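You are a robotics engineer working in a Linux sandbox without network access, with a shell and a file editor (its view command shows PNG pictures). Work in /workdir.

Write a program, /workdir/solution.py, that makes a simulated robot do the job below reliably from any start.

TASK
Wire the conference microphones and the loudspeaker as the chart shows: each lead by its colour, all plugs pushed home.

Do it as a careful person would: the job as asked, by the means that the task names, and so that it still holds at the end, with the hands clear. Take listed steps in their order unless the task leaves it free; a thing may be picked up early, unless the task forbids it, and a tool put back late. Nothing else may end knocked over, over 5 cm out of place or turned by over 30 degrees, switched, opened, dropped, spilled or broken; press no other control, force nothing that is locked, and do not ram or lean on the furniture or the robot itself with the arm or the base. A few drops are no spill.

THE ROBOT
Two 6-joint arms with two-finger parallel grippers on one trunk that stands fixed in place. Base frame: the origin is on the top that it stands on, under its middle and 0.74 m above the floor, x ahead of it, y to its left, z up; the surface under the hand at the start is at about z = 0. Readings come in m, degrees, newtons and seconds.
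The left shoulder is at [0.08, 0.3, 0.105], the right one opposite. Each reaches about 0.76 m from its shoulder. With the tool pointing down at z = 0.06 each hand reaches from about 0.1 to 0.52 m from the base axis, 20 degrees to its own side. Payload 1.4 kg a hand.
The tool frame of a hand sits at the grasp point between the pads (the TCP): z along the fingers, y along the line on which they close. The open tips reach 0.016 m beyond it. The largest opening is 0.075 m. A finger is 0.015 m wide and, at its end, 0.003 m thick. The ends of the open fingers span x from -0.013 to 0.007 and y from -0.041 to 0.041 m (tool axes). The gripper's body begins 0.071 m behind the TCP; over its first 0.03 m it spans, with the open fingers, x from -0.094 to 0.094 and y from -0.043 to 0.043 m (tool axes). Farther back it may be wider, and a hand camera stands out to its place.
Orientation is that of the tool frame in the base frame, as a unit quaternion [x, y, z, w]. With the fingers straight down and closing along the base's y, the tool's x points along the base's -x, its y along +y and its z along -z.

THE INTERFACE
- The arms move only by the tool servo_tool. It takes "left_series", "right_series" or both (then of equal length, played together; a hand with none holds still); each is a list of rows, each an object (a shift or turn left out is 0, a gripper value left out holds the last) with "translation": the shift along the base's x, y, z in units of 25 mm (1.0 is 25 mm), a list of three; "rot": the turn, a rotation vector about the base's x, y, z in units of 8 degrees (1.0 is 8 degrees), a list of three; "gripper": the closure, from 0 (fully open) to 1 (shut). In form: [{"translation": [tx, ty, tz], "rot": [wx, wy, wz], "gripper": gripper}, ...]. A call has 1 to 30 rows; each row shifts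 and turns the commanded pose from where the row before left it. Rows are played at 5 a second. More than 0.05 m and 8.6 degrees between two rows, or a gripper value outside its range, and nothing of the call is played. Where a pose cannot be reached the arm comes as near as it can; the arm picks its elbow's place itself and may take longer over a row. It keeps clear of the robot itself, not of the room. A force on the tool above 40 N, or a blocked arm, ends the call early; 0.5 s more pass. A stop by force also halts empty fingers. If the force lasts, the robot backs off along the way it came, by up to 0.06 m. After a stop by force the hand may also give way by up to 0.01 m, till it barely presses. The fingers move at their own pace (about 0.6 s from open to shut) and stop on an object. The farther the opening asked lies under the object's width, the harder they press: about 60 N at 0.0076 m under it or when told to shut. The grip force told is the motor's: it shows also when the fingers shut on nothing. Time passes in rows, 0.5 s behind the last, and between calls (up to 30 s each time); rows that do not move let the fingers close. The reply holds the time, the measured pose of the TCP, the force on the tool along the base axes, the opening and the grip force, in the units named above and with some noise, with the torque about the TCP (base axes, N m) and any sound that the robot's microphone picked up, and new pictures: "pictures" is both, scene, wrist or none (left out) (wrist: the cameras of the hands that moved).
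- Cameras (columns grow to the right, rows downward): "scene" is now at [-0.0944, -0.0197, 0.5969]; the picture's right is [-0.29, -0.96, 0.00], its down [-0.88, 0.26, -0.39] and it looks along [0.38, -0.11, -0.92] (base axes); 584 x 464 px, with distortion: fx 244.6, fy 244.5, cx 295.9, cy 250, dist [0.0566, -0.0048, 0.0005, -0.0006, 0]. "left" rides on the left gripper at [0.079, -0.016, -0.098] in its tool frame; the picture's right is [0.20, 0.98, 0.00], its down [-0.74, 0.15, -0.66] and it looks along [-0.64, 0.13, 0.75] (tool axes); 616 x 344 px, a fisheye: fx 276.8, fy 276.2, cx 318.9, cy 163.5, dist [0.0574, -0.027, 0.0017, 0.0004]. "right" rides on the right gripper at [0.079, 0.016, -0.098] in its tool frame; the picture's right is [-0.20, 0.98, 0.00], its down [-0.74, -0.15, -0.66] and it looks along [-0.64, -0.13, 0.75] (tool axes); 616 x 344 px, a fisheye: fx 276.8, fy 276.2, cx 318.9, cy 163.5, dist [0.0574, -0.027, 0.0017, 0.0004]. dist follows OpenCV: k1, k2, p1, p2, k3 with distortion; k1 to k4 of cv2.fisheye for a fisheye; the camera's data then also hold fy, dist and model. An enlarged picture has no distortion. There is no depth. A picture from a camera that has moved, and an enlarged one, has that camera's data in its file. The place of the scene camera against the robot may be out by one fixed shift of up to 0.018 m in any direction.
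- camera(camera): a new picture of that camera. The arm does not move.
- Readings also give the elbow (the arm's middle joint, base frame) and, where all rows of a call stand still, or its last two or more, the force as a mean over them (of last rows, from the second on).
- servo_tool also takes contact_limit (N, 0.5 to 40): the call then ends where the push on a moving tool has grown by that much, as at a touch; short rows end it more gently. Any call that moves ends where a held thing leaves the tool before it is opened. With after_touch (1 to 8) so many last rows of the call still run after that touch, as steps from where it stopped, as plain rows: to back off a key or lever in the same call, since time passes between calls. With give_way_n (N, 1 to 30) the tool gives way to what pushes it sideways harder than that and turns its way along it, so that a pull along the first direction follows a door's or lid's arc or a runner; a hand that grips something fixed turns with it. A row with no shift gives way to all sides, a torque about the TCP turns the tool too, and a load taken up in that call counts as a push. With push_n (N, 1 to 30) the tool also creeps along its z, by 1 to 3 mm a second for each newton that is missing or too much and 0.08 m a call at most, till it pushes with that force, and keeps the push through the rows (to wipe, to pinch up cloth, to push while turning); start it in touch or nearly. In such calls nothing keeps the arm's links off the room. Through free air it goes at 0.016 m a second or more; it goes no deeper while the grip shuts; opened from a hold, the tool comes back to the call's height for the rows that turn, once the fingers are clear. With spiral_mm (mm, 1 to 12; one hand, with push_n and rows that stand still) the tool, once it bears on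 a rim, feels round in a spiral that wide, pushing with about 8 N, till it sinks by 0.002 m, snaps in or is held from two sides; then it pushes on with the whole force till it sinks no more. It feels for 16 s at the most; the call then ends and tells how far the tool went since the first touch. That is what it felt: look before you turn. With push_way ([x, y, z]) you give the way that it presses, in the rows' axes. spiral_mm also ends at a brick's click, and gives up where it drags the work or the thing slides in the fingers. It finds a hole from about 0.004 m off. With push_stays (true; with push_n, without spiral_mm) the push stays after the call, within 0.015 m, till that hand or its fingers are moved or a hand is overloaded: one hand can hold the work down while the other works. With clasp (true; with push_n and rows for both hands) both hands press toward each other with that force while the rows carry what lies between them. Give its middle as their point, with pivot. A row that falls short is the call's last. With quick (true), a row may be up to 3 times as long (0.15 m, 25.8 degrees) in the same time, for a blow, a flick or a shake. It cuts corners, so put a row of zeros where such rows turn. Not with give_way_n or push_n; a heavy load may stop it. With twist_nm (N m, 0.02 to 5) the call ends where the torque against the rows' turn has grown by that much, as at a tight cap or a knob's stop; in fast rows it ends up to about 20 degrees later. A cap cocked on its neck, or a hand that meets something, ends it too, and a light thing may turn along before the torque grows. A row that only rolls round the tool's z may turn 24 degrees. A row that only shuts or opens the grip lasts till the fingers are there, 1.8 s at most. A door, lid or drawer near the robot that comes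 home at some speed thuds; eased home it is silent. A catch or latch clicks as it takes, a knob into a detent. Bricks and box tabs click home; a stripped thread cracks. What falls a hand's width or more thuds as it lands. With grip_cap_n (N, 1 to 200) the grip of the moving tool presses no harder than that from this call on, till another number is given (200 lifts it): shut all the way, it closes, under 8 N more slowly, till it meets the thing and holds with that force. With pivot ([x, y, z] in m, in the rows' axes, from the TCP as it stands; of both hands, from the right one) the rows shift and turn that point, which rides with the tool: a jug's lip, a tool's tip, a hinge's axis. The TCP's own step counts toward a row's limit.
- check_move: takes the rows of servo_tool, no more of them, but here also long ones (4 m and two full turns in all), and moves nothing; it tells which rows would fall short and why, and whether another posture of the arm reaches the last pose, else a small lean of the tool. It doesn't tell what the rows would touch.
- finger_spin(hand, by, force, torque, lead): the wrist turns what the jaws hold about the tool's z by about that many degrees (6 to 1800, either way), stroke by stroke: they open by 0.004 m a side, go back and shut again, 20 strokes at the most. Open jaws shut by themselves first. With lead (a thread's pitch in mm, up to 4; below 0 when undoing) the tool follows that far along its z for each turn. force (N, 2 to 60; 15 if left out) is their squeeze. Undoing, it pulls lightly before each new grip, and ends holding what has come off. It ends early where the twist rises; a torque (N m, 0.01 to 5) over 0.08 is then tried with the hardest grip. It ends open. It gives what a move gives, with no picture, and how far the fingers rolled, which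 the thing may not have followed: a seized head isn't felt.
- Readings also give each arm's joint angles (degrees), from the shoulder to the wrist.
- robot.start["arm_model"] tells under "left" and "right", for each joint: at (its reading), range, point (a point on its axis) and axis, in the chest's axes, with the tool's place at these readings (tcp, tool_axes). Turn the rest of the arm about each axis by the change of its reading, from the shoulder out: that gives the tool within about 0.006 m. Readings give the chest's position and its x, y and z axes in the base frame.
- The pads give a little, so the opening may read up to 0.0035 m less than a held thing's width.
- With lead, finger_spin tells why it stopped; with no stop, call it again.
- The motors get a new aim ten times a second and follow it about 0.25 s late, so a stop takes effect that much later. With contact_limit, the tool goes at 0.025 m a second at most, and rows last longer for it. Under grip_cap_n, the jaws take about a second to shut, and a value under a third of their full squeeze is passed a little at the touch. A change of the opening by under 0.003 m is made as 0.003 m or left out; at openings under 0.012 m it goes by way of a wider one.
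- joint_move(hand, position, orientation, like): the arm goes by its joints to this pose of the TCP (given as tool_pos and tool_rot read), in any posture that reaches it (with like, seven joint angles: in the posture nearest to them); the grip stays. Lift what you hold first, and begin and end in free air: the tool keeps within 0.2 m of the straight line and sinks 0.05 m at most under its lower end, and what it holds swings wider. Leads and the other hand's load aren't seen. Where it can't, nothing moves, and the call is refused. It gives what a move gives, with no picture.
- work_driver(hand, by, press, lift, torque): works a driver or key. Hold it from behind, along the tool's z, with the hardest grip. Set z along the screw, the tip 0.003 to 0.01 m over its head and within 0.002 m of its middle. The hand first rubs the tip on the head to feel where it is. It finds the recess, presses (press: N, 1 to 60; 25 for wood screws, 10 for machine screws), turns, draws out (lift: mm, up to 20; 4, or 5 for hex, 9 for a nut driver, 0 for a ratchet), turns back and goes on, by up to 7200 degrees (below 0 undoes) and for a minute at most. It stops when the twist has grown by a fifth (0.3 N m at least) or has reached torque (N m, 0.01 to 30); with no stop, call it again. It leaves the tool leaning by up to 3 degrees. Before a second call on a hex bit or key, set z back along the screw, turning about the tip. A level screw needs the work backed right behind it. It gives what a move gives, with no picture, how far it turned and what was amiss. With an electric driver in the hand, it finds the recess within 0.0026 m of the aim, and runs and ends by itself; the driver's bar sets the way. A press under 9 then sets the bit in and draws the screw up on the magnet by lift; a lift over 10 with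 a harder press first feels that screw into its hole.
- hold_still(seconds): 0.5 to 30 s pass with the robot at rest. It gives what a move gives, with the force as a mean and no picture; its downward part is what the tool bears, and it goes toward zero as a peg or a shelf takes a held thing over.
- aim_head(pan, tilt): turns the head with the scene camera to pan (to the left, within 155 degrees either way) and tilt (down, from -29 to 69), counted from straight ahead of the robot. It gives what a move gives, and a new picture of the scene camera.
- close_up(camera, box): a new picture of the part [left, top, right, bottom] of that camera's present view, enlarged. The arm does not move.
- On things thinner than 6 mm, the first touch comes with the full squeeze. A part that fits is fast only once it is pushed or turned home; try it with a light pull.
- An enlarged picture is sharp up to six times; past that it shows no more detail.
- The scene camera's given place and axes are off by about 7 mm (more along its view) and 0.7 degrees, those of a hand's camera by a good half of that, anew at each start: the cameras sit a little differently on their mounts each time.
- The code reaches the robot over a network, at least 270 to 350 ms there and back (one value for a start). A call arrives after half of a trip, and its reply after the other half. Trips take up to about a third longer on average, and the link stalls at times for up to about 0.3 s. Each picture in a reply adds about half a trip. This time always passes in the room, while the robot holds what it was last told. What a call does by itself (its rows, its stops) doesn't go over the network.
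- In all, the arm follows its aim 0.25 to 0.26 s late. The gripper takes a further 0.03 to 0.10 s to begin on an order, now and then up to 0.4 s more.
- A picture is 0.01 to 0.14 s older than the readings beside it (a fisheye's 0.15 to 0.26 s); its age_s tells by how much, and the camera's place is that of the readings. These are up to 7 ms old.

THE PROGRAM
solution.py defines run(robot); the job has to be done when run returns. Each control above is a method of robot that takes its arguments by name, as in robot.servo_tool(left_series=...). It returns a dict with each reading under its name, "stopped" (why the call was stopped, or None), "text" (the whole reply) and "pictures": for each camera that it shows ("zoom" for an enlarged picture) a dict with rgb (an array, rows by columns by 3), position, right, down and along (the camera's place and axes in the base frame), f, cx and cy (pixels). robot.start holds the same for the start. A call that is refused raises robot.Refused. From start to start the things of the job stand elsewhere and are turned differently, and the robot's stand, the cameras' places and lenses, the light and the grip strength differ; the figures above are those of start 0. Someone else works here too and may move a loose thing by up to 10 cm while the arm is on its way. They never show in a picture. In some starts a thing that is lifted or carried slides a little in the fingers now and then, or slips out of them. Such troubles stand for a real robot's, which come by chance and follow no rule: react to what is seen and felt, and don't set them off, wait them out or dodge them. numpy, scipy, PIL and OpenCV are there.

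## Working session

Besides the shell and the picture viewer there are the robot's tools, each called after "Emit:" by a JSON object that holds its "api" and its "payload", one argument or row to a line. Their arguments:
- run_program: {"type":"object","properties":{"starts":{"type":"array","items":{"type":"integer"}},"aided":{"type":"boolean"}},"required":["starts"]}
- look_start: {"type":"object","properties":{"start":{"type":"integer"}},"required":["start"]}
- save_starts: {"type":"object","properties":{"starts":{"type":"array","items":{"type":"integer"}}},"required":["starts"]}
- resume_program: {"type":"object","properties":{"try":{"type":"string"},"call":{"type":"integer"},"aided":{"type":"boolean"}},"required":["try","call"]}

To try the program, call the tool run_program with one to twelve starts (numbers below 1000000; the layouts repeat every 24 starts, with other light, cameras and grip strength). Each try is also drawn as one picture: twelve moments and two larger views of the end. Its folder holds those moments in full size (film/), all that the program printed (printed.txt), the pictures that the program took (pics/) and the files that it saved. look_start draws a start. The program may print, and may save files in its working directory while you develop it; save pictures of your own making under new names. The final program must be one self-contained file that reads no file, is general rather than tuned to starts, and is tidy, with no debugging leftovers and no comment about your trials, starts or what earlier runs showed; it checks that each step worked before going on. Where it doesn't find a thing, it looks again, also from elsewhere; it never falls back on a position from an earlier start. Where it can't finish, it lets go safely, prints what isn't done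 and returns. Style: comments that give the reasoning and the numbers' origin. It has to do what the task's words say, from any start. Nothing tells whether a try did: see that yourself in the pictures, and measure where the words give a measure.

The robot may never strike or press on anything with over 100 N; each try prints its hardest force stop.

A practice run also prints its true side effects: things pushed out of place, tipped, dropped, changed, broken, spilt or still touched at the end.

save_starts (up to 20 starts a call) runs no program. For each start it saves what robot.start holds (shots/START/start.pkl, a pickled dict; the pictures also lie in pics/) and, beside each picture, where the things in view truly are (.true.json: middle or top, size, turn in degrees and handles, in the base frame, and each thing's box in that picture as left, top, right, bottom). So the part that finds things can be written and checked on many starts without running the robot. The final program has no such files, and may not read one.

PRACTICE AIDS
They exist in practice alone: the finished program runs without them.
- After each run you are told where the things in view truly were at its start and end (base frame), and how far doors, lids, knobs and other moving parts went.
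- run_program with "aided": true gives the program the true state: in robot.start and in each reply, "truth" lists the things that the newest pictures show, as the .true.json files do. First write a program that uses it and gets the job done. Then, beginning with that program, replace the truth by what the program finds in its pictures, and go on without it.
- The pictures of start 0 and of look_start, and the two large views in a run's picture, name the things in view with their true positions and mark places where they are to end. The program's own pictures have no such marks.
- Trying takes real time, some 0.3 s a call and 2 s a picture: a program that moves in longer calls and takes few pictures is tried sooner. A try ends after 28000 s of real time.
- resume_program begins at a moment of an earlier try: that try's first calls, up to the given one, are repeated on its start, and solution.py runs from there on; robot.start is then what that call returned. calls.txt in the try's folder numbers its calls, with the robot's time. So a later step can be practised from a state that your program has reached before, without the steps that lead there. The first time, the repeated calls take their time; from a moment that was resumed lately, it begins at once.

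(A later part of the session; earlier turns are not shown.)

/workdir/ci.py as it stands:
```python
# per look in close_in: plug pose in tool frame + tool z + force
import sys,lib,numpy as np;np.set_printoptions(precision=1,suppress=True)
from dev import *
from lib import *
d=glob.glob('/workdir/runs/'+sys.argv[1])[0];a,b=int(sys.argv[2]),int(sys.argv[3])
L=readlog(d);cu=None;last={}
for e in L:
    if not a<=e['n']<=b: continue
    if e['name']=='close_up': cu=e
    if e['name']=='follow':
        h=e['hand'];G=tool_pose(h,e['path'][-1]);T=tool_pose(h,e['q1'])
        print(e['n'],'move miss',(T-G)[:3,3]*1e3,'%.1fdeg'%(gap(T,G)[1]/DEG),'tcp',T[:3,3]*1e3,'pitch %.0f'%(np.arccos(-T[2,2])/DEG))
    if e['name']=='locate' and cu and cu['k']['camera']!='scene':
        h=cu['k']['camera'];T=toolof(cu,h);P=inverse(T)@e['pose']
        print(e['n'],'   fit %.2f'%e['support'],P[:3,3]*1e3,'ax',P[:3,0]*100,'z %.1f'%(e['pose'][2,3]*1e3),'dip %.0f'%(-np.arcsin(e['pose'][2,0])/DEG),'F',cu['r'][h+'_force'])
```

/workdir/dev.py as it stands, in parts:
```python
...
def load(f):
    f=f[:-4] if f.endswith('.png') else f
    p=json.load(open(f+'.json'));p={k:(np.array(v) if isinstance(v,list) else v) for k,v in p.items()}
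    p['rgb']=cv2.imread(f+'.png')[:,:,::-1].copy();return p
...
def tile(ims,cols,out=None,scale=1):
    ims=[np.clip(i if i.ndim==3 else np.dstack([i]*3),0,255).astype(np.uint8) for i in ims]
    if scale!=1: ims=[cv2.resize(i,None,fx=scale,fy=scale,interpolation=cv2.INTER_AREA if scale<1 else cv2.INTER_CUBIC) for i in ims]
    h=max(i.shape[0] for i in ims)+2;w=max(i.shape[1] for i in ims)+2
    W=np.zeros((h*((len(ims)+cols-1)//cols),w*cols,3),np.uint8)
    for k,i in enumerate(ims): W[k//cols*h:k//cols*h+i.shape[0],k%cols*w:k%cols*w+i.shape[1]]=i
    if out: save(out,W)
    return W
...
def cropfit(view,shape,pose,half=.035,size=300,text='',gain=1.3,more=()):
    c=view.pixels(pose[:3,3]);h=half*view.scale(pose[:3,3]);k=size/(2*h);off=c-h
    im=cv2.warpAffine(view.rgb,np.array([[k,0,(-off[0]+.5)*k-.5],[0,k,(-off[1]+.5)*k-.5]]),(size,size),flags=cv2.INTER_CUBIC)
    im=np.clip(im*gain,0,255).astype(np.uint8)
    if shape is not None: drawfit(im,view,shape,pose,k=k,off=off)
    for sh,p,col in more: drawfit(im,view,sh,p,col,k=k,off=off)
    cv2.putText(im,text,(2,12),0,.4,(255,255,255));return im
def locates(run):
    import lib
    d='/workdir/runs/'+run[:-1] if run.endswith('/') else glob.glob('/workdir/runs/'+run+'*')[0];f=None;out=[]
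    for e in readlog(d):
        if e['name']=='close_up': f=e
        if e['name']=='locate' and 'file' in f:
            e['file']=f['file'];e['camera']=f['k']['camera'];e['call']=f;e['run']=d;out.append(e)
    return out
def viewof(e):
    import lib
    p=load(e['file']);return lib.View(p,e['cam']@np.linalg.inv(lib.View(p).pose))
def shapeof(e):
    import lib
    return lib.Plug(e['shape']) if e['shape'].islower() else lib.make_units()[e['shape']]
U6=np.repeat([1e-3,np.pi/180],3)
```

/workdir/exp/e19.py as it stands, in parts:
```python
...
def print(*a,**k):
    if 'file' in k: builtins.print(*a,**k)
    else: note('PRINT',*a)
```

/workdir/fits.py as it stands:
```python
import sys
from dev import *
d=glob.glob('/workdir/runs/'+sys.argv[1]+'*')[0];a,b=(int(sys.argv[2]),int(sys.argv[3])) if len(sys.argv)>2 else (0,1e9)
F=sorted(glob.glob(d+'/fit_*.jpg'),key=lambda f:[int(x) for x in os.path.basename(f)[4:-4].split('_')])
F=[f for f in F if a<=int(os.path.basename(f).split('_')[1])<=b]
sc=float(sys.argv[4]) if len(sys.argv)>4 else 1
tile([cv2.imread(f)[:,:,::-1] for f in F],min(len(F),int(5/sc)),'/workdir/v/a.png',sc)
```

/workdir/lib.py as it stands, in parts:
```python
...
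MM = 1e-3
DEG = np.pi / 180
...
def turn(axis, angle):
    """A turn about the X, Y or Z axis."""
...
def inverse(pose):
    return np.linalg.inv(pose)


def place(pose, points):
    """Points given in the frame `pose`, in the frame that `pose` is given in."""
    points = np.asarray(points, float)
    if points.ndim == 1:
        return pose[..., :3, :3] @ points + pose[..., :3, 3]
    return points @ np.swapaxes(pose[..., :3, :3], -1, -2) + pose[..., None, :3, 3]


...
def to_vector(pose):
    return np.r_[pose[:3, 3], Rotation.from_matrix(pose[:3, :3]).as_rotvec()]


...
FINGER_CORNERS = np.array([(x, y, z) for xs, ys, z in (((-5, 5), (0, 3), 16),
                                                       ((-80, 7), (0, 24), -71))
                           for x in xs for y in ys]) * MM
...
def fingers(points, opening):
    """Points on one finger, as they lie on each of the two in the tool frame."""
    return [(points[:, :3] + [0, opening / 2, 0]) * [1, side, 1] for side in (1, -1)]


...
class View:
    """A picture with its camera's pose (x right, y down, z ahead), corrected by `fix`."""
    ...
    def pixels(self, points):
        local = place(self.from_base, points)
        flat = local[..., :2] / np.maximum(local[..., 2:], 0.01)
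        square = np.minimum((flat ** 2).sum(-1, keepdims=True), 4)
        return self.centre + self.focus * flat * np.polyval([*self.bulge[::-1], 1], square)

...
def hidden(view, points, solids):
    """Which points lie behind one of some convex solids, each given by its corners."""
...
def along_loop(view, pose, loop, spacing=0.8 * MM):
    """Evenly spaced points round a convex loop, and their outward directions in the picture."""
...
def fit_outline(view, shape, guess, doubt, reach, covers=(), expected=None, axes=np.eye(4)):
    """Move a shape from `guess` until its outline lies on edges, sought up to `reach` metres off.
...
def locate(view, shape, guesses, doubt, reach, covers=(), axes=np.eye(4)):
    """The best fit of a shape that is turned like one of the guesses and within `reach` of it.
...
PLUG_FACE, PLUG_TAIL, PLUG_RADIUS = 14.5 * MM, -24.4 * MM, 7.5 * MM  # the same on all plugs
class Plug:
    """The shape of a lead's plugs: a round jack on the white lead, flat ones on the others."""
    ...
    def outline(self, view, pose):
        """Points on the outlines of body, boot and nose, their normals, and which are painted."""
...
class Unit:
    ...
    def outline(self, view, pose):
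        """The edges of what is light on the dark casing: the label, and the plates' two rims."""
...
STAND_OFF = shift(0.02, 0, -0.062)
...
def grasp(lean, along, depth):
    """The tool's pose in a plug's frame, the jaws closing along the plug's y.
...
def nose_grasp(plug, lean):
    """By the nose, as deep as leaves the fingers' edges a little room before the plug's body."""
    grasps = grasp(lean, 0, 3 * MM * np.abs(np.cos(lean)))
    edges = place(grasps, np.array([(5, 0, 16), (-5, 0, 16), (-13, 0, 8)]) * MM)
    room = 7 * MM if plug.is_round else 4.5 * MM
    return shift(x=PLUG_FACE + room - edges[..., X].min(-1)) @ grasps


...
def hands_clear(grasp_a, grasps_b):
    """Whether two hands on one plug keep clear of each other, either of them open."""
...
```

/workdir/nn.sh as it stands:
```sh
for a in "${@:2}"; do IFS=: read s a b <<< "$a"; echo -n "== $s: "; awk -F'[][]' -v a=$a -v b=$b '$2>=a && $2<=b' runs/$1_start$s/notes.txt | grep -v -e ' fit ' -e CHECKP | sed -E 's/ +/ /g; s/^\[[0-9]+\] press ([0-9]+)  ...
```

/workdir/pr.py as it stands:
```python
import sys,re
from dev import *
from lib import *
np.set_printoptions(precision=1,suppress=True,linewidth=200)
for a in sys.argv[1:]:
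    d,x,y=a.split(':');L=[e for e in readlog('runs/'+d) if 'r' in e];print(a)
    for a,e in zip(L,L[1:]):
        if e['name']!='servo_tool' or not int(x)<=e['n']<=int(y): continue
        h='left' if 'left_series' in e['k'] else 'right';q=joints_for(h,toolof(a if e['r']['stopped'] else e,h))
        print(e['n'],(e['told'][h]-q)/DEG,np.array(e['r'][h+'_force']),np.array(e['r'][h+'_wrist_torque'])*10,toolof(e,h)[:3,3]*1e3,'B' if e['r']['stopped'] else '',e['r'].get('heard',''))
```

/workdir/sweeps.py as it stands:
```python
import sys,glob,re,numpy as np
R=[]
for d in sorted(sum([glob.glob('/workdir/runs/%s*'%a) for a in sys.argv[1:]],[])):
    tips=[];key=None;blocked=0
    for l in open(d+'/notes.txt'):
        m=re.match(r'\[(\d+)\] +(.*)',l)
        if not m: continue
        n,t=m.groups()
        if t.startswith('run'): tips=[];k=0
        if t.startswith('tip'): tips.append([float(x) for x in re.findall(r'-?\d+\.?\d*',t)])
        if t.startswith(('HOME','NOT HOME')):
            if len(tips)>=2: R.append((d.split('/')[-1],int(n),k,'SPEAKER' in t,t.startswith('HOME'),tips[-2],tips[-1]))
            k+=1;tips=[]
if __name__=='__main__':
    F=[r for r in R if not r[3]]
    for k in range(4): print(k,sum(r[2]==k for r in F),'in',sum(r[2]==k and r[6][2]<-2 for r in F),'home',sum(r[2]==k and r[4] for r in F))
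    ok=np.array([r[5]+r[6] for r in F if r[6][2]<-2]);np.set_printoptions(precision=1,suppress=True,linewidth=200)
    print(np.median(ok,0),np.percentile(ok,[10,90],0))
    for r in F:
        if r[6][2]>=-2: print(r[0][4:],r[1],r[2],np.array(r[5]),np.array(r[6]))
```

```bash
cd /workdir && cat > t42.py <<'E'
from lib import *
import pickle
np.set_printoptions(precision=2,suppress=True,linewidth=220)
st=pickle.load(open('runs/035_start7/ck28.pkl','rb'));mount=st['rig']['mount']
plug=Plug('white')
def view(P):
    return View(dict(rgb=np.zeros((800,800,3)),f=1000,cx=400,cy=400,position=P[:3,3],right=P[:3,0],down=P[:3,1],along=P[:3,2]))
for along in (-1,-7):
  for lean in (20,40,165):
    hold=grasp(lean*DEG,along*MM,3.5*MM)
    jaws=[place(hold,f) for f in fingers(FINGER_CORNERS,.013)]
    for slant in (0,35,-35):
        out=''
        for roll in range(0,360,20):
            v=turn(X,roll*DEG)@nose_grasp(plug,(slant-90)*DEG)
            if not hands_clear(hold,v): out+='   . ';continue
            r=[]
            for back in (STAND_OFF,np.eye(4)):
                V=view(v@back@mount['right'])
                plug.jaws=();a=plug.outline(V,np.eye(4))[2].sum();plug.jaws=jaws;b=plug.outline(V,np.eye(4))[2].sum();r.append(b/a)
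            out+='%4d '%(100*min(r))
        print('%3d %3d %3d'%(along,lean,slant),out)
E
python t42.py; python ci.py 035_start7 63 89; python fits.py 035_start7 77 89 .7
```

```text
 -1  20   0   58   61   73   68   67   72   75   76   75   69   71   76   73   76   72   68   68   71 
 -1  20  35    .    .   40   55   67   76   79   80   81   75   71   81   80   78   76   66   52    . 
 -1  20 -35   76   76   75   75   76   79   86    .    .    .    .    .   76   78   79   87   81   77 
 -1  40   0   59   63   74   69   68   72   78   76   77   72   74   77   76   76   73   68   71   74 
 -1  40  35   48   48   52   49   66   74   79   80   83   78   76   83   80   79   75   65   49   53 
 -1  40 -35   77   76   75   76   78   79   86   81    .    .    .   75   76   78   79   86   81   78 
 -1 165   0   70   71   78   77   78   78   73   74   73   56   64   73   72   75   77   79   76   78 
 -1 165  35   67   67   80   79   76   74   62   52    .    .    .   57   50   69   73   77   79   80 
 -1 165 -35    .    .    .   79   80   79   87   83   80   78   77   78   76   78   79   86    .    . 
 -7  20   0   65   71   78   77   77   77   77   77   76   70   74   76   75   78   77   76   77   80 
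 -7  20  35    .    .   54   54   65   74   78   79   81   74   71   80   78   77   73   63   54    . 
 -7  20 -35   79   80   78   78   80   81   88    .    .    .    .    .   79   81   82   89   85   80 
 -7  40   0   69   72   78   78   77   77   77   78   77   73   76   77   77   78   78   76   80   78 
 -7  40  35   60   60   65   62   64   76   78   80   83   78   76   83   80   78   73   62   63   66 
 -7  40 -35   78   78   78   79   81   82   88   85    .    .    .   79   79   81   81   89   85   81 
 -7 165   0   70   74   80   78   84   82   81   82   78   68   75   78   81   82   82   82   80   78 
 -7 165  35   70   71   82   79   78   75   67   65    .    .    .   69   63   70   77   78   80   82 
 -7 165 -35    .    .   79   81   83   82   89   86   81   81   80   79   81   81   82   89   83    . 
63 move miss [ 0.7 -0.4 -0.4] 0.6deg tcp [285.2 123.9 132.5] pitch 22
64 move miss [-0.2 -1.8 -1. ] 0.7deg tcp [291.9  31.9 166.4] pitch 63
65    fit 0.51 [ -2.4   5.2 101.6] ax [-57.   -6.5 -81.9] z 121.8 dip 0 F [0.2, -0.5, -0.4]
65    fit 0.42 [-32.9  26.4  40.7] ax [-32.4 -25.7 -91.1] z 145.8 dip -3 F [0.2, -0.5, -0.4]
65    fit 0.48 [-0.7  5.5 98.2] ax [-55.9  -6.8 -82.7] z 124.5 dip -0 F [0.2, -0.5, -0.4]
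66 move miss [ 1.1 -0.1 -0.1] 0.3deg tcp [303.5  69.4 136.1] pitch 65
67    fit 0.39 [16.1  0.3 56.9] ax [-57.6   0.2 -81.8] z 122.1 dip 0 F [1.1, -1.3, -0.6]
67    fit 0.36 [ -4.2 -10.5 110.1] ax [-68.2   9.6 -72.5] z 79.9 dip 3 F [1.1, -1.3, -0.6]
67    fit 0.39 [  1.9  -9.1 101. ] ax [-86.6   6.6 -49.6] z 88.4 dip 16 F [1.1, -1.3, -0.6]
68 move miss [-0.5  2.8 -0.9] 0.6deg tcp [305.2  17.9 160.6] pitch 65
69 move miss [-0.5  1.7  5.4] 1.0deg tcp [ 279.5 -298.3  335.4] pitch 51
70    fit 0.54 [ 2.6 -0.  17.2] ax [-60.8   0.   79.4] z 116.2 dip 31 F [-1.2, 0.3, -1.1]
71 move miss [ 0.5  0.4 -1.1] 0.4deg tcp [284.6 108.5 125.1] pitch 19
72 move miss [-1.3 -1.9 -3. ] 0.5deg tcp [291.8  15.6 154.5] pitch 65
73    fit 0.43 [-23.7  -0.1 155.4] ax [-68.4   1.4 -72.9] z 73.1 dip 7 F [-0.2, -0.5, 1.1]
73    fit 0.46 [-54.8  47.  108.8] ax [-50.9 -27.2 -81.7] z 103.2 dip 9 F [-0.2, -0.5, 1.1]
73    fit 0.57 [-31.6  -2.9 178.1] ax [-89.5   3.  -44.6] z 56.5 dip 21 F [-0.2, -0.5, 1.1]
73    fit 0.49 [-35.1  -3.3 185.6] ax [-88.7   2.3 -46. ] z 50.9 dip 21 F [-0.2, -0.5, 1.1]
74 move miss [ -5.7 -35.6  61.3] 2.8deg tcp [323.9  87.5 112.3] pitch 84
75 move miss [-18.2  17.3   0.3] 2.5deg tcp [333.2  51.9 118.9] pitch 83
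76 move miss [ 0.4  1.4 -5.3] 3.5deg tcp [ 280.4 -298.6  324.7] pitch 53
77    fit 0.67 [-0.7  0.1 12.1] ax [-94.3   0.   33.2] z 114.4 dip 0 F [-0.3, 0.5, -0.4]
78 move miss [-0.4  1.  -2.6] 1.0deg tcp [280.7  97.2 114.1] pitch 41
79 move miss [ 5.1 -0.5 -9.5] 2.5deg tcp [286.6  -1.9 142.7] pitch 68
80    fit 0.74 [ -5.3   3.4 101.5] ax [ -6.7   3.  -99.7] z 104.4 dip -20 F [0.0, -0.2, 1.2]
81 move miss [ 0.6 -0.2 -1.7] 0.9deg tcp [293.2  38.8 122.5] pitch 70
82    fit 0.71 [ 1.7  1.1 58.1] ax [   0.1    0.8 -100. ] z 104.6 dip -20 F [0.9, -0.3, 0.2]
83 move miss [ 2.8  0.5 -3.2] 1.5deg tcp [292.3  59.1 114.4] pitch 69
84    fit 0.70 [ 4.6  1.2 35.5] ax [  -1.7    0.3 -100. ] z 105.3 dip -20 F [-0.6, 0.0, 0.6]
84    fit 0.63 [ 3.1  0.9 34.2] ax [ 18.6   5.  -98.1] z 104.6 dip -30 F [-0.6, 0.0, 0.6]
85 move miss [ 1.4  0.6 -3.2] 0.7deg tcp [291.6  58.8 115.2] pitch 69
86    fit 0.70 [ 4.2  0.9 36.7] ax [  -1.5    0.3 -100. ] z 105.3 dip -20 F [0.0, -0.1, -0.7]
86    fit 0.55 [ 1.6  0.2 36.4] ax [ 20.7   6.7 -97.6] z 103.3 dip -31 F [0.0, -0.1, -0.7]
87 move miss [ 1.9  0.9 -0.3] 0.4deg tcp [291.4  59.7 118.1] pitch 69
88    fit 0.68 [ 1.7 -1.2 37. ] ax [  -0.8   -0.1 -100. ] z 105.2 dip -20 F [1.2, 0.2, 0.2]
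88    fit 0.55 [ 6.2  0.2 34.6] ax [-47.3 -14.5 -86.9] z 109.9 dip 5 F [1.2, 0.2, 0.2]
```

View /workdir/v/a.png

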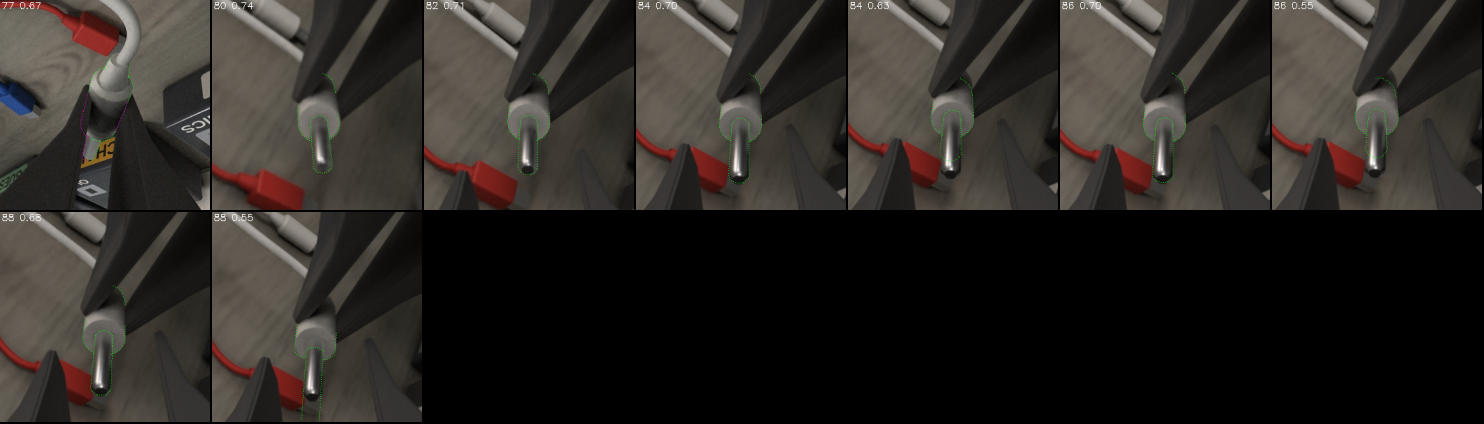

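```bash
cd /workdir && ./nn.sh 035 7:135:175 1:95:125; python - <<'E'
from dev import *
F=[]
for d,a,b in (('035_start7',148,153),('035_start1',104,116)):
    G=sorted(glob.glob('/workdir/runs/'+d+'/fit_*.jpg'),key=lambda f:[int(x) for x in os.path.basename(f)[4:-4].split('_')])
    F+=[f for f in G if a<=int(os.path.basename(f).split('_')[1])<=b]
tile([cv2.imread(f)[:,:,::-1] for f in F],5,'/workdir/v/a.png',1)
E
```

```text
== 7: [135] loose [280 177 35](-40,43,-7) [135] SETBACK far the white plug cannot be got at [137] lay_out left t=340 [143] loose [266 -47 7](-87,4,0) [143] pick right nose cost 0.6 lean -150 t=377 [153] SETBACK far the right camera does not show the white p [154] let_go right t=399 [157] lay_out left t=408 [162] loose [259 168 34](-49,53,-15) [162] SETBACK far the white plug cannot be got at [165] lay_out left t=440 [171] loose [403 -218 76](-34,53,0) [171] SETBACK far the white plug cannot be got at [173] lay_out left t=467 
== 1: [95] travel_together 16 rows [96] run t=239 [97] tip [-45.5 -2.2 46.5] axis [1.1 1.3] [100] tip [4.9 -2.6 3.3] axis [3.7 -0.5] [102] tip [6.4 0.7 2.5] axis [4.4 0.1] [104] tip [6.4 0.1 0. ] axis [10.1 0.8] [106] tip [-5.9 0.3 0.1] axis [-2.2 -1. ] p0:74.1 [107] NOT HOME ('GUEST', 'OUT') t=263 [109] tip [-5.1 1.5 11. ] axis [-0.1 0.2] [112] tip [4.2 0.7 9.1] axis [7.2 -0.1] p0:69.9 [115] NOT HOME ('GUEST', 'OUT') t=276 [117] tip [5.3 -0.1 18.4] axis [0.4 -0.3] [120] tip [6.2 0.3 12.4] axis [3.1 0.2] [122] tip [6.4 -0.3 8.2] axis [3.1 0.5] [124] tip [6.3 0.1 -0. ] axis [5.1 0.3] 
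```

View /workdir/v/a.png

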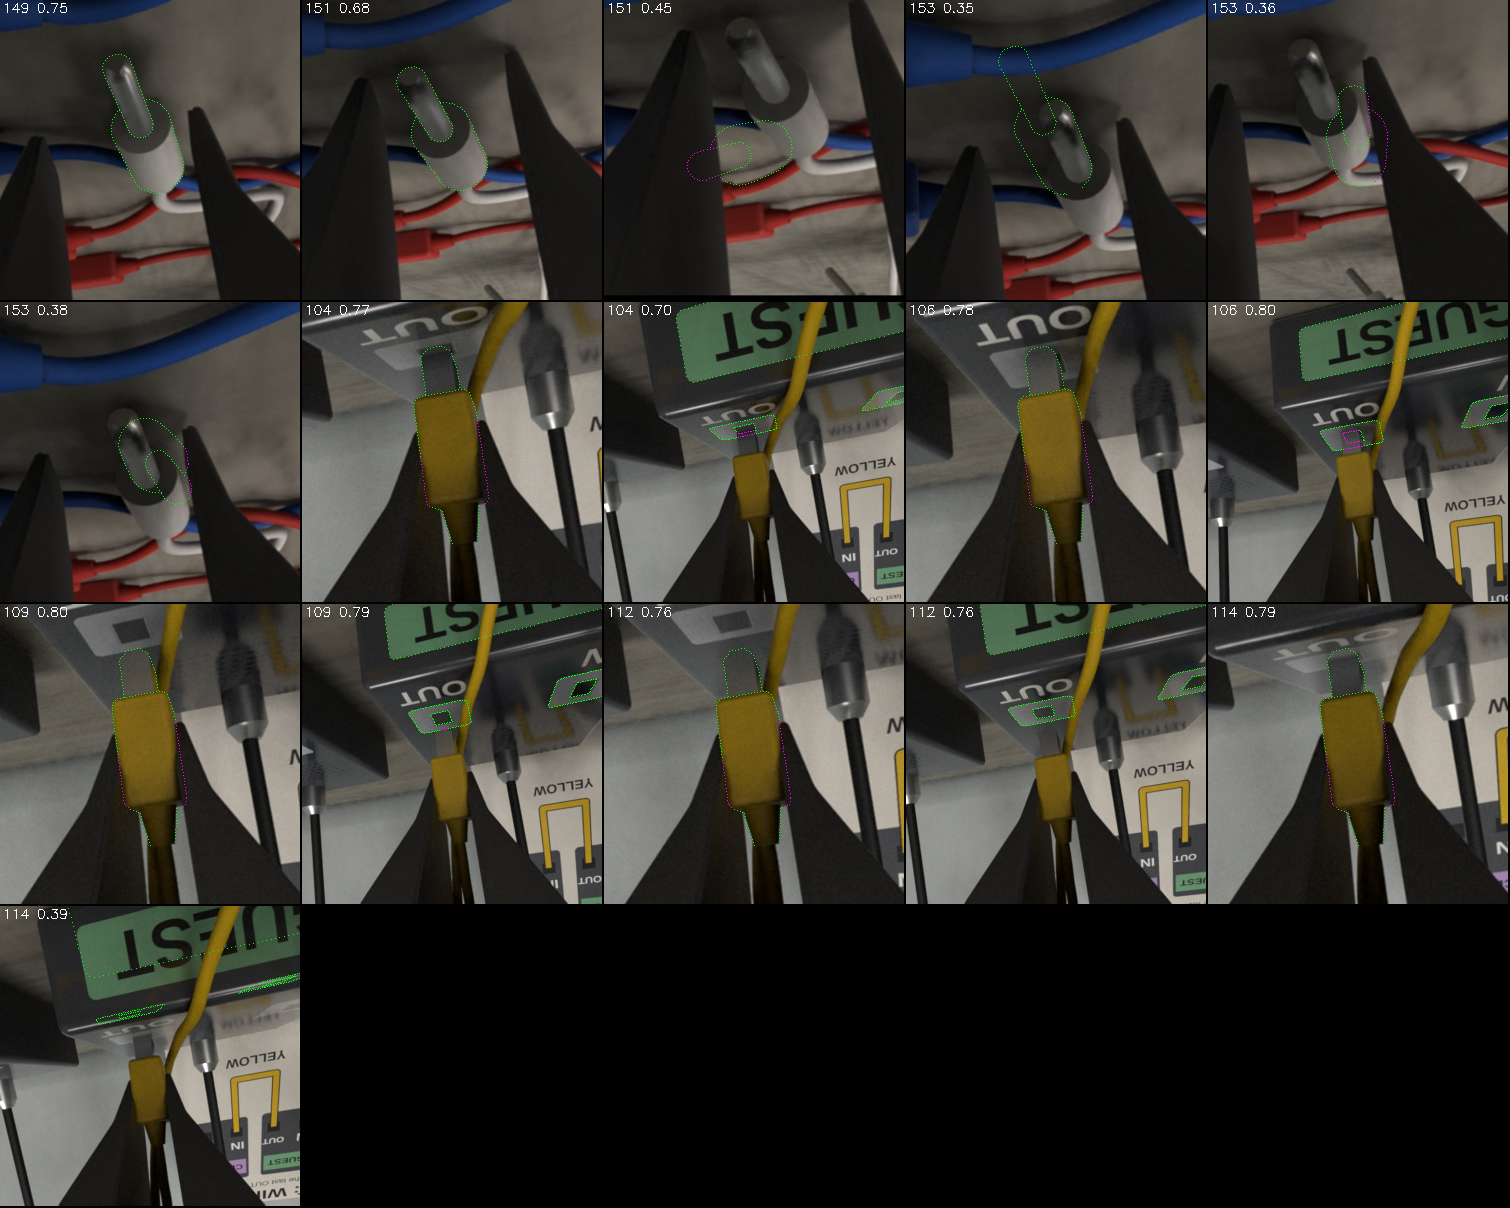

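```bash
cd /workdir && cat dev.py | head -80; python sweeps.py 035 | cut -c1-200; python - <<'E'
from dev import *
from lib import *
E=[e for e in locates('035_start1/') if e['n'] in (102,104,106,124,126) and e['shape']=='GUEST']
ims=[]
for e in E:
    v=viewof(e);s=shapeof(e);c=v.pixels(place(e['pose'],[0,-.034,0.003]));h=90
    im=cv2.getRectSubPix(v.rgb.astype(np.uint8),(2*h,2*h),tuple(c.astype(float)));im=cv2.resize(im,(360,360),interpolation=cv2.INTER_CUBIC)
    im=np.clip(im*1.5,0,255).astype(np.uint8)
    for p in v.pixels(place(e['pose'],s.outline(v,e['pose'])[0])):
        q=((p-c+h)*2).astype(int)
        if (q>=0).all() and (q<360).all(): im[q[1],q[0]]=(0,255,0)
    ims.append(im)
tile(ims,5,'v/a.png')
E
```

```text
import json,numpy as np,cv2,glob
def load(f):
    f=f[:-4] if f.endswith('.png') else f
    p=json.load(open(f+'.json'));p={k:(np.array(v) if isinstance(v,list) else v) for k,v in p.items()}
    p['rgb']=cv2.imread(f+'.png')[:,:,::-1].copy();return p
def proj(p,P):
    d=np.asarray(P)-p['position'];z=d@p['along']
    return np.stack([p['cx']+p['f']*(d@p['right'])/z,p['cy']+p['f']*(d@p['down'])/z],-1)
def rect(p,x0,x1,y0,y1,z,res):
    X,Y=np.meshgrid(np.arange(x1,x0,-res),np.arange(y1,y0,-res),indexing='ij')
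    uv=proj(p,np.stack([X,Y,0*X+z],-1)).astype(np.float32)
    return cv2.remap(p['rgb'],uv[...,0],uv[...,1],cv2.INTER_CUBIC)
def save(f,im): cv2.imwrite(f,im[:,:,::-1] if im.ndim==3 else im)
def last(k=1): return sorted(glob.glob('/workdir/runs/*'))[-k]
def plot(series,w=420,h=260,title='',dots=False):
    """series: list of (x,y)"""
    im=np.full((h,w,3),255,np.uint8);X=np.concatenate([np.ravel(s[0]) for s in series]);Y=np.concatenate([np.ravel(s[1]) for s in series])
    x0,x1,y0,y1=X.min(),X.max()+1e-9,Y.min(),Y.max()+1e-9
    C=[(200,0,0),(0,0,220),(0,150,0),(200,130,0),(150,0,150),(0,150,150)]
    for k,(x,y) in enumerate(series):
        P=np.stack([40+(np.array(x)-x0)/(x1-x0)*(w-50),h-20-(np.array(y)-y0)/(y1-y0)*(h-35)],1).astype(np.int32)
        if not dots: cv2.polylines(im,[P],False,C[k%6],1,cv2.LINE_AA)
        for p in P: cv2.circle(im,tuple(map(int,p)),1,C[k%6],-1)
    for t,p in ((f'{y1:.3g}',(0,20)),(f'{y0:.3g}',(0,h-20)),(f'{x0:.3g}',(35,h-5)),(f'{x1:.3g}',(w-45,h-5)),(title,(w//2-30,12))): cv2.putText(im,t,p,0,.4,(0,0,0))
    return im
import pickle,os
def readlog(d):
    out=[]
    with open(d+'/log.pkl','rb') as f:
        while True:
            try: out.append(pickle.load(f))
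            except EOFError: break
    zs=sorted(glob.glob(d+'/pics/*_zoom.png'),key=lambda f:int(os.path.basename(f).split('_')[0]))
    es=[e for e in out if e['name']=='close_up']
    for e,z in zip(es,zs[len(zs)-len(es):] if len(zs)>=len(es) else zs): e['file']=z
    return out
def toolof(e,h):
    from scipy.spatial.transform import Rotation
    T=np.eye(4);T[:3,3]=e['r'][h+'_tool_pos'];T[:3,:3]=Rotation.from_quat(e['r'][h+'_tool_rot']).as_matrix();return T
def tile(ims,cols,out=None,scale=1):
    ims=[np.clip(i if i.ndim==3 else np.dstack([i]*3),0,255).astype(np.uint8) for i in ims]
    if scale!=1: ims=[cv2.resize(i,None,fx=scale,fy=scale,interpolation=cv2.INTER_AREA if scale<1 else cv2.INTER_CUBIC) for i in ims]
    h=max(i.shape[0] for i in ims)+2;w=max(i.shape[1] for i in ims)+2
    W=np.zeros((h*((len(ims)+cols-1)//cols),w*cols,3),np.uint8)
    for k,i in enumerate(ims): W[k//cols*h:k//cols*h+i.shape[0],k%cols*w:k%cols*w+i.shape[1]]=i
    if out: save(out,W)
    return W
np.set_printoptions(precision=1,suppress=True,linewidth=200)
def drawfit(im,view,shape,pose,col=(0,255,0),k=1,off=(0,0)):
    import lib
    P,n,_=shape.outline(view,pose)
    for p in (view.pixels(lib.place(pose,P))-off+.5)*k-.5:
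        x,y=int(round(p[0])),int(round(p[1]))
        if 0<=x<im.shape[1] and 0<=y<im.shape[0]: im[y,x]=col
def cropfit(view,shape,pose,half=.035,size=300,text='',gain=1.3,more=()):
    c=view.pixels(pose[:3,3]);h=half*view.scale(pose[:3,3]);k=size/(2*h);off=c-h
    im=cv2.warpAffine(view.rgb,np.array([[k,0,(-off[0]+.5)*k-.5],[0,k,(-off[1]+.5)*k-.5]]),(size,size),flags=cv2.INTER_CUBIC)
    im=np.clip(im*gain,0,255).astype(np.uint8)
    if shape is not None: drawfit(im,view,shape,pose,k=k,off=off)
    for sh,p,col in more: drawfit(im,view,sh,p,col,k=k,off=off)
    cv2.putText(im,text,(2,12),0,.4,(255,255,255));return im
def locates(run):
    import lib
    d='/workdir/runs/'+run[:-1] if run.endswith('/') else glob.glob('/workdir/runs/'+run+'*')[0];f=None;out=[]
    for e in readlog(d):
        if e['name']=='close_up': f=e
        if e['name']=='locate' and 'file' in f:
            e['file']=f['file'];e['camera']=f['k']['camera'];e['call']=f;e['run']=d;out.append(e)
    return out
def viewof(e):
    import lib
    p=load(e['file']);return lib.View(p,e['cam']@np.linalg.inv(lib.View(p).pose))
def shapeof(e):
    import lib
    return lib.Plug(e['shape']) if e['shape'].islower() else lib.make_units()[e['shape']]
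U6=np.repeat([1e-3,np.pi/180],3)
0 8 in 7 home 6
1 2 in 1 home 0
2 2 in 2 home 2
3 0 in 0 home 0
[   5.9    0.1    0.1    9.8    0.1 -179.6   -0.6    0.1   -3.7   -1.2   -0.2  179.2] [[   0.7   -1.1   -1.2    5.1   -0.2 -179.8   -0.7   -0.3   -5.3   -1.8   -0.4 -179.6]
 [   7.     1.2    1.1   10.5    0.7  179.7   -0.3    0.5   -3.1    0.7    0.7  179.9]]
start1 107 0 [  6.4   0.1   0.   10.1   0.8 179.7] [ -5.9   0.3   0.1  -2.2  -1.  179.2]
start1 115 1 [ -5.1   1.5  11.   -0.1   0.2 179.5] [   4.2    0.7    9.1    7.2   -0.1 -179.5]
```

View /workdir/v/a.png

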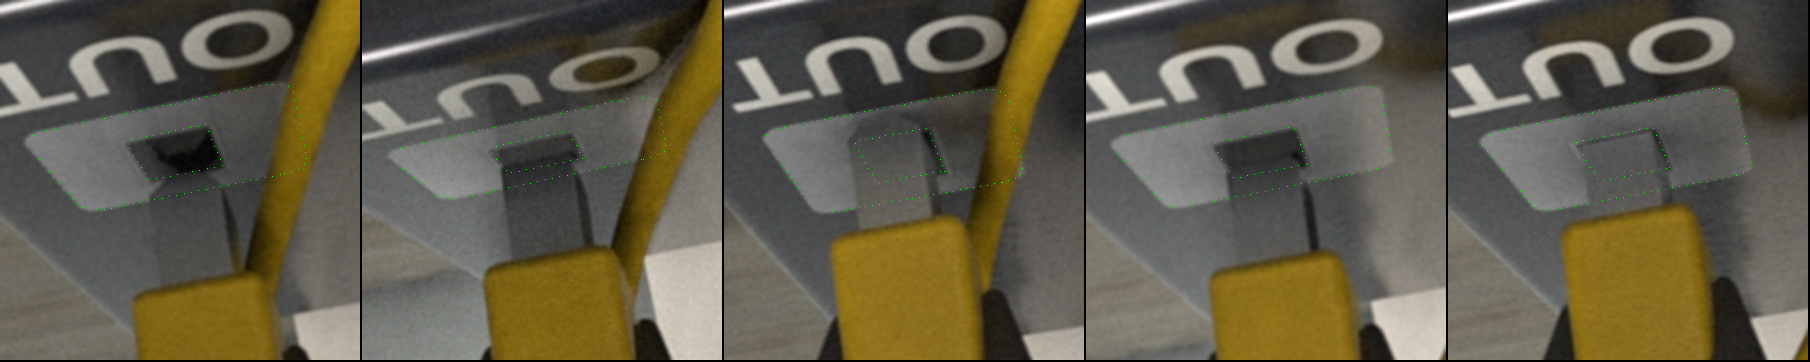

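```bash
cd /workdir && cat > t43.py <<'E'
from dev import *
import lib
from lib import *
class P2(Plug):
    def outline(self,view,pose):
        P,N,K=Plug.outline(self,view,pose)
        eye=place(inverse(pose),view.eye)
        if self.is_round and eye[X]>PLUG_FACE:
            p,n=along_loop(view,pose,self.body[-24:])
            f=(((eye-p)*p)[:,1:].sum(1)>0)&~hidden(view,place(pose,p),[place(pose,s) for s in (self.nose,*self.jaws)])
            P,N,K=np.r_[P,p[f]],np.r_[N,-n[f]],np.r_[K,np.ones(f.sum(),bool)]
        return P,N,K
ims=[]
for run in ('035_start7/','035_start12/','035_start20/'):
    seen=set()
    for e in locates(run):
        if e['shape']!='white' or e['camera']=='scene' or e['n'] in seen or e['by']!='seek_plug': continue
        seen.add(e['n']);v=viewof(e)
        if place(inverse(e['guesses'][0]),v.eye)[X]<.03: continue
        a=locate(v,Plug('white'),e['guesses'],e['doubt'],e['reach'],e['covers']);b=locate(v,P2('white'),e['guesses'],e['doubt'],e['reach'],e['covers'])
        c=fit_outline(v,P2('white'),e['guesses'][0],e['doubt'],.003,e['covers'])
        print(run,e['n'],'%.2f %.2f %.2f %.2f'%(e['support'],a.support,b.support,c.support),to_vector(inverse(a.pose)@b.pose)/U6)
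        ims.append(cropfit(v,P2('white'),b.pose,size=220,text='%d %.2f'%(e['n'],b.support)))
tile(ims[:28],7,'v/a.png')
E
python t43.py
```

```text
035_start7/ 65 0.51 0.33 0.27 0.29 [-83.2  -7.7  -0.6   3.9  12.3  16. ]
035_start7/ 67 0.39 0.24 0.28 0.40 [-0.9  1.1 -1.8  2.9 -1.   0.1]
035_start7/ 73 0.43 0.34 0.33 0.28 [-48.4 -25.8  35.4  -2.6  17.1  -3.6]
035_start7/ 80 0.74 0.64 0.60 0.58 [ 0.5 -0.2  0.2  9.5 -0.1  0.1]
035_start7/ 82 0.71 0.60 0.57 0.57 [ 0.1 -0.   0.1 -1.  -0.1 -0. ]
035_start7/ 84 0.70 0.59 0.59 0.59 [-0.2  0.1 -0.1  1.5  0.1  0.1]
035_start7/ 86 0.70 0.60 0.59 0.59 [-0.2  0.1 -0.1  1.6  0.1  0. ]
035_start7/ 88 0.68 0.59 0.58 0.58 [-0.  -0.   0.   0.4  0.2  0.1]
035_start7/ 145 0.78 0.78 0.80 0.31 [-1.2  0.1 -0.6  0.4  0.3  0.1]
035_start7/ 147 0.75 0.75 0.79 0.79 [-0.5  0.  -0.2  0.3  0.1  0. ]
035_start7/ 149 0.75 0.75 0.78 0.78 [-0.6  0.1 -0.3  1.1  0.2  0.1]
035_start7/ 151 0.68 0.68 0.71 0.71 [-1.1  0.2 -0.4  0.7  0.3  0.1]
035_start7/ 153 0.35 0.35 0.72 0.72 [ 3.3 -7.7 15.2 -0.3 -2.1 -0.5]
035_start7/ 181 0.80 0.80 0.86 0.28 [-1.7  0.3 -2.   0.6  7.1  0.9]
035_start7/ 183 0.92 0.92 0.92 0.31 [-0.2  0.  -0.2 -0.9  0.5  0.1]
035_start7/ 185 0.96 0.96 0.92 0.92 [-0.5  0.1 -0.3  0.7  0.3  0. ]
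035_start7/ 187 0.95 0.95 0.93 0.93 [-0.4  0.1 -0.3 -0.9  0.2  0. ]
035_start7/ 189 0.91 0.91 0.89 0.90 [-0.7  0.1 -0.5  0.7  0.4  0.1]
035_start7/ 191 0.90 0.90 0.90 0.90 [-0.7  0.1 -0.5 -1.1  0.4  0.1]
035_start12/ 44 0.69 0.41 0.44 0.44 [ -9.7 -27.5  32.1   2.5  -4.4   0.2]
035_start12/ 46 0.40 0.41 0.44 0.46 [ 0.1 -0.1  0.1  0.4 -0.5 -0.3]
035_start12/ 48 0.41 0.27 0.26 0.30 [-21.9  -3.6   1.4  -2.1   0.7   1. ]
035_start12/ 50 0.44 0.30 0.26 0.27 [-8.4 -2.7  2.   0.4 -2.9 -5.7]
035_start12/ 52 0.44 0.28 0.40 0.29 [ -8.8   7.  -10.3   2.   -4.2   2.1]
035_start12/ 54 0.41 0.31 0.29 0.23 [-0.4  0.5 -0.7  0.5  0.5  0.6]
035_start12/ 56 0.68 0.27 0.26 0.52 [-11.6  10.2  -5.1  -5.6   1.3   2.6]
035_start12/ 58 0.56 0.45 0.52 0.52 [-0.2  0.8 -1.2 -0.7 -8.3 -5.3]
035_start12/ 104 0.76 0.76 0.82 0.24 [0.8 0.  0.  1.9 3.4 0.3]
035_start12/ 106 0.72 0.72 0.75 0.75 [ 0.6 -0.1  0.4 -6.5 -0.  -0.2]
035_start12/ 108 0.75 0.75 0.80 0.79 [ 0.9 -0.1  0.6  4.6 -0.2 -0.3]
035_start12/ 110 0.74 0.74 0.76 0.76 [-0.4  0.1 -0.3 -0.9  0.2  0. ]
035_start12/ 112 0.78 0.78 0.80 0.80 [-0.5  0.1 -0.3 -0.6  0.3  0. ]
035_start20/ 43 0.65 0.41 0.38 0.48 [  7.3 -28.5  25.9   7.9   3.4   5.1]
```

View /workdir/v/a.png

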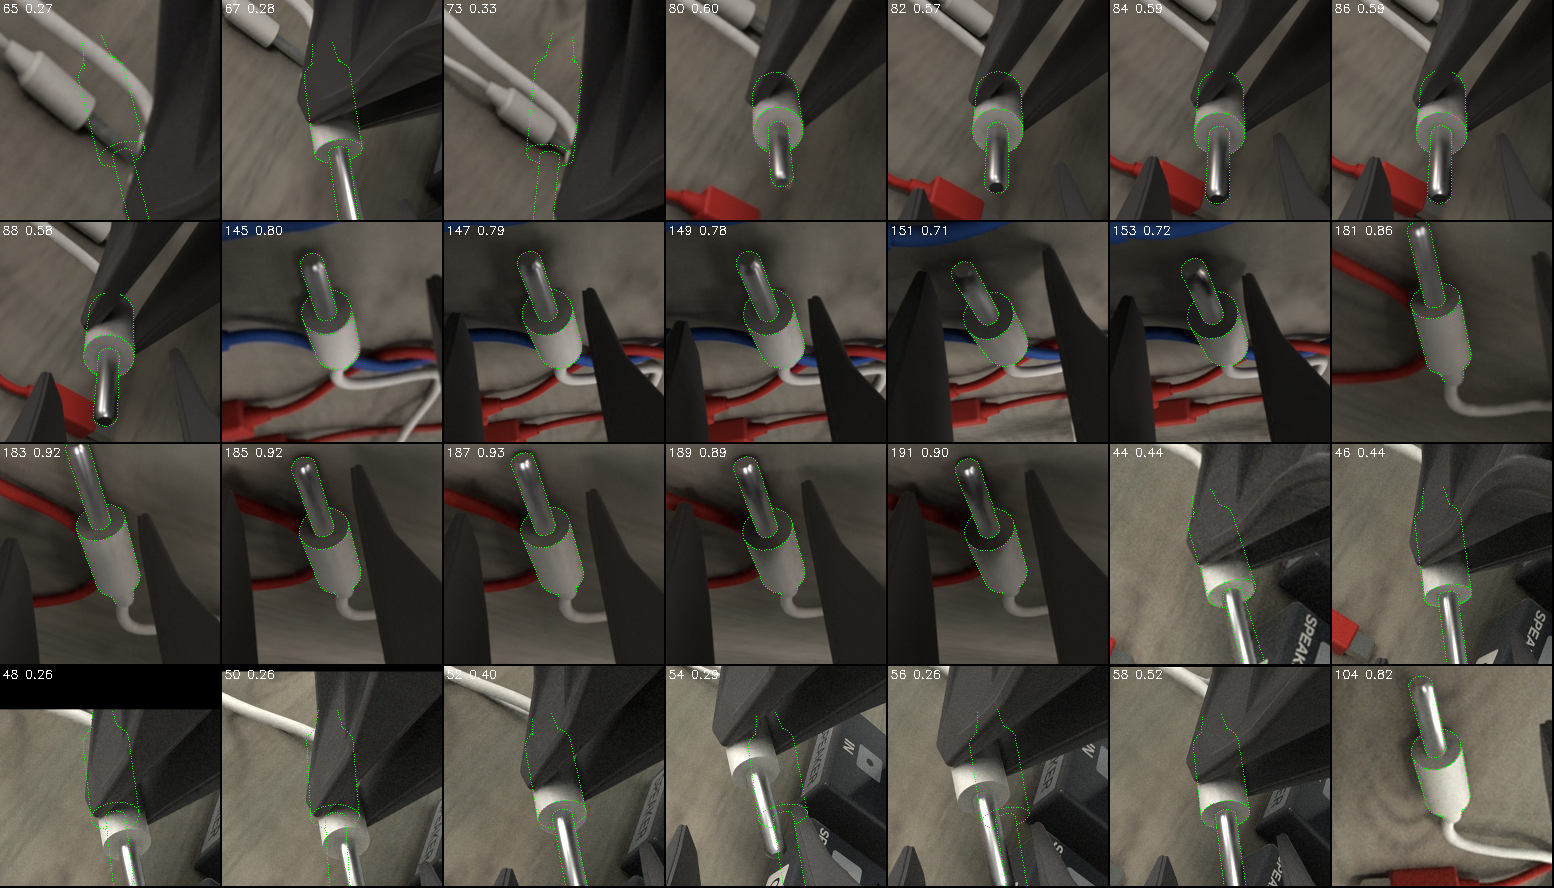

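```bash
cd /workdir && ./nn.sh 035 1:150:270 | fold -w 220; python pr.py 035_start1:170:186
```

```text
== 1: [150] run t=355 [152] tip [-43.5 -34. 43.5] axis [1.5 2.6] [155] tip [4.2 -0.9 7.9] axis [7. -0.] [157] tip [0.1 0. -5.1] axis [8.9 -0.1] p8:65.8 p10:65.0 p12:64.1 p14:63.7 p16:63.5 p18:61.9 p20:60.3 p22:59.3 p24:5
8.4 p26:57.2 p28:56.5 p30:56.1 p32:56.1 p34:55.7 p0:65.5 [172] NOT HOME ('CLERK', 'IN') t=398 [174] tip [1.1 -0.2 11.2] axis [-0.3 -0.2] [177] tip [3.4 -1. 8.8] axis [7.1 -0. ] [179] tip [6. -0.9 3.8] axis [7.5 0.1] [181
] tip [0.7 0.1 -1.7] axis [13.6 -0.2] [183] tip [-0.7 0.1 -6.7] axis [-3.1 -0.4] p8:67.6 p10:66.9 p12:66.5 p14:65.8 p16:65.5 p18:65.0 p20:64.2 p22:62.0 p24:58.7 p26:58.3 p28:57.8 p30:57.3 p32:57.2 p34:56.8 p0:65.7 [198] 
NOT HOME ('CLERK', 'IN') t=444 [200] tip [-1.1 0.2 12.7] axis [-0.5 -0.3] [203] tip [7. -0.4 9.3] axis [2.6 0.1] [205] tip [5.5 0.4 0.1] axis [5.1 -0.1] [207] tip [-0.6 0.1 -4. ] axis [-0.4 0. ] p8:69.3 p10:67.1 p12:65.4
 p14:64.9 p16:64.0 p18:62.8 [215] EXTRA None {'heard': 'snap'} p20:58.8 p0:62.1 [216] HOME ('CLERK', 'IN') t=481 [216] let_go right t=481 [224] CONNECT red t=488 [224] END 2 t=488 [225] PRINT Not done: the white lead is 
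not in CONTROL SPEAK [225] PRINT Not done: the white lead is not in SPEAKER IN [225] PRINT Not done: the red lead is not in CHAIR IN [225] PRINT Not done: the red lead is not in CONTROL MICS [225] PRINT Not done: the blu
e lead is not in GUEST IN [225] PRINT Not done: the blue lead is not in CHAIR OUT 
035_start1:170:186
170 [-0.1  7.3  5.8 11.  -1.1  0.2] [-8.2  1.6 26.7] [0.1 0.3 0.3] [ 415.6 -324.3   56.1]  
171 [-0.1  7.6  6.1 10.9 -1.2  0.1] [-8.2  0.1 27.5] [0.5 0.4 0.3] [ 415.6 -323.8   55.7]  
172 [ 0.1  0.9  0.4  0.8  0.1 -0.1] [-4.2  1.8  0.6] [-0.4  1.5  0. ] [ 421.2 -325.1   65.5]  
173 [ 0.2 -1.1 -1.3  1.2 -0.7 -0.9] [-1.5 -1.4 -3.5] [ 0.7 -1.2  0.9] [ 427.1 -323.6   86.3]  
175 [-0.2 -0.1  0.6 -0.5  0.3 -0.2] [1.3 0.6 0.9] [0.  0.2 0.1] [ 424.5 -353.3   93.6]  
176 [ 0.1  0.2 -0.4 -0.1  0.2 -0.1] [-0.5 -1.2 -0.6] [ 0.1 -0.1  0.2] [ 425.4 -324.9   81.8]  
178 [ 0.2 -0.1 -0.2  0.2 -0.2 -0.1] [-1.6 -0.5 -1.8] [-0.4 -0.8  0.5] [ 427.9 -324.6   76.7]  
180 [-0.3  2.2  2.4 -1.   0.4 -0. ] [-6.9  0.6 13.6] [0.1 1.3 0.6] [ 419.5 -323.6   68.2]  
182 [ 0.2  2.3  0.8  5.4 -0.8 -0.7] [-3.  -0.3  3. ] [ 0.7 -1.7  1.3] [ 426.4 -323.1   67.6]  
184 [ 0.   2.   2.   4.8 -0.4 -0.1] [1.4 0.6 6.5] [ 0.1 -0.5  0. ] [ 426.4 -323.3   67.6]  
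185 [ 0.   2.6  2.3  6.  -0.2  0. ] [-1.   0.8  5.8] [ 0.  -1.5  0. ] [ 425.5 -324.4   66.9]  
186 [-0.2  2.9  3.2  6.8 -0.3 -0.1] [-0.1  1.3  8.8] [ 0.6 -1.5  0.4] [ 425.  -323.8   66.5]  
```

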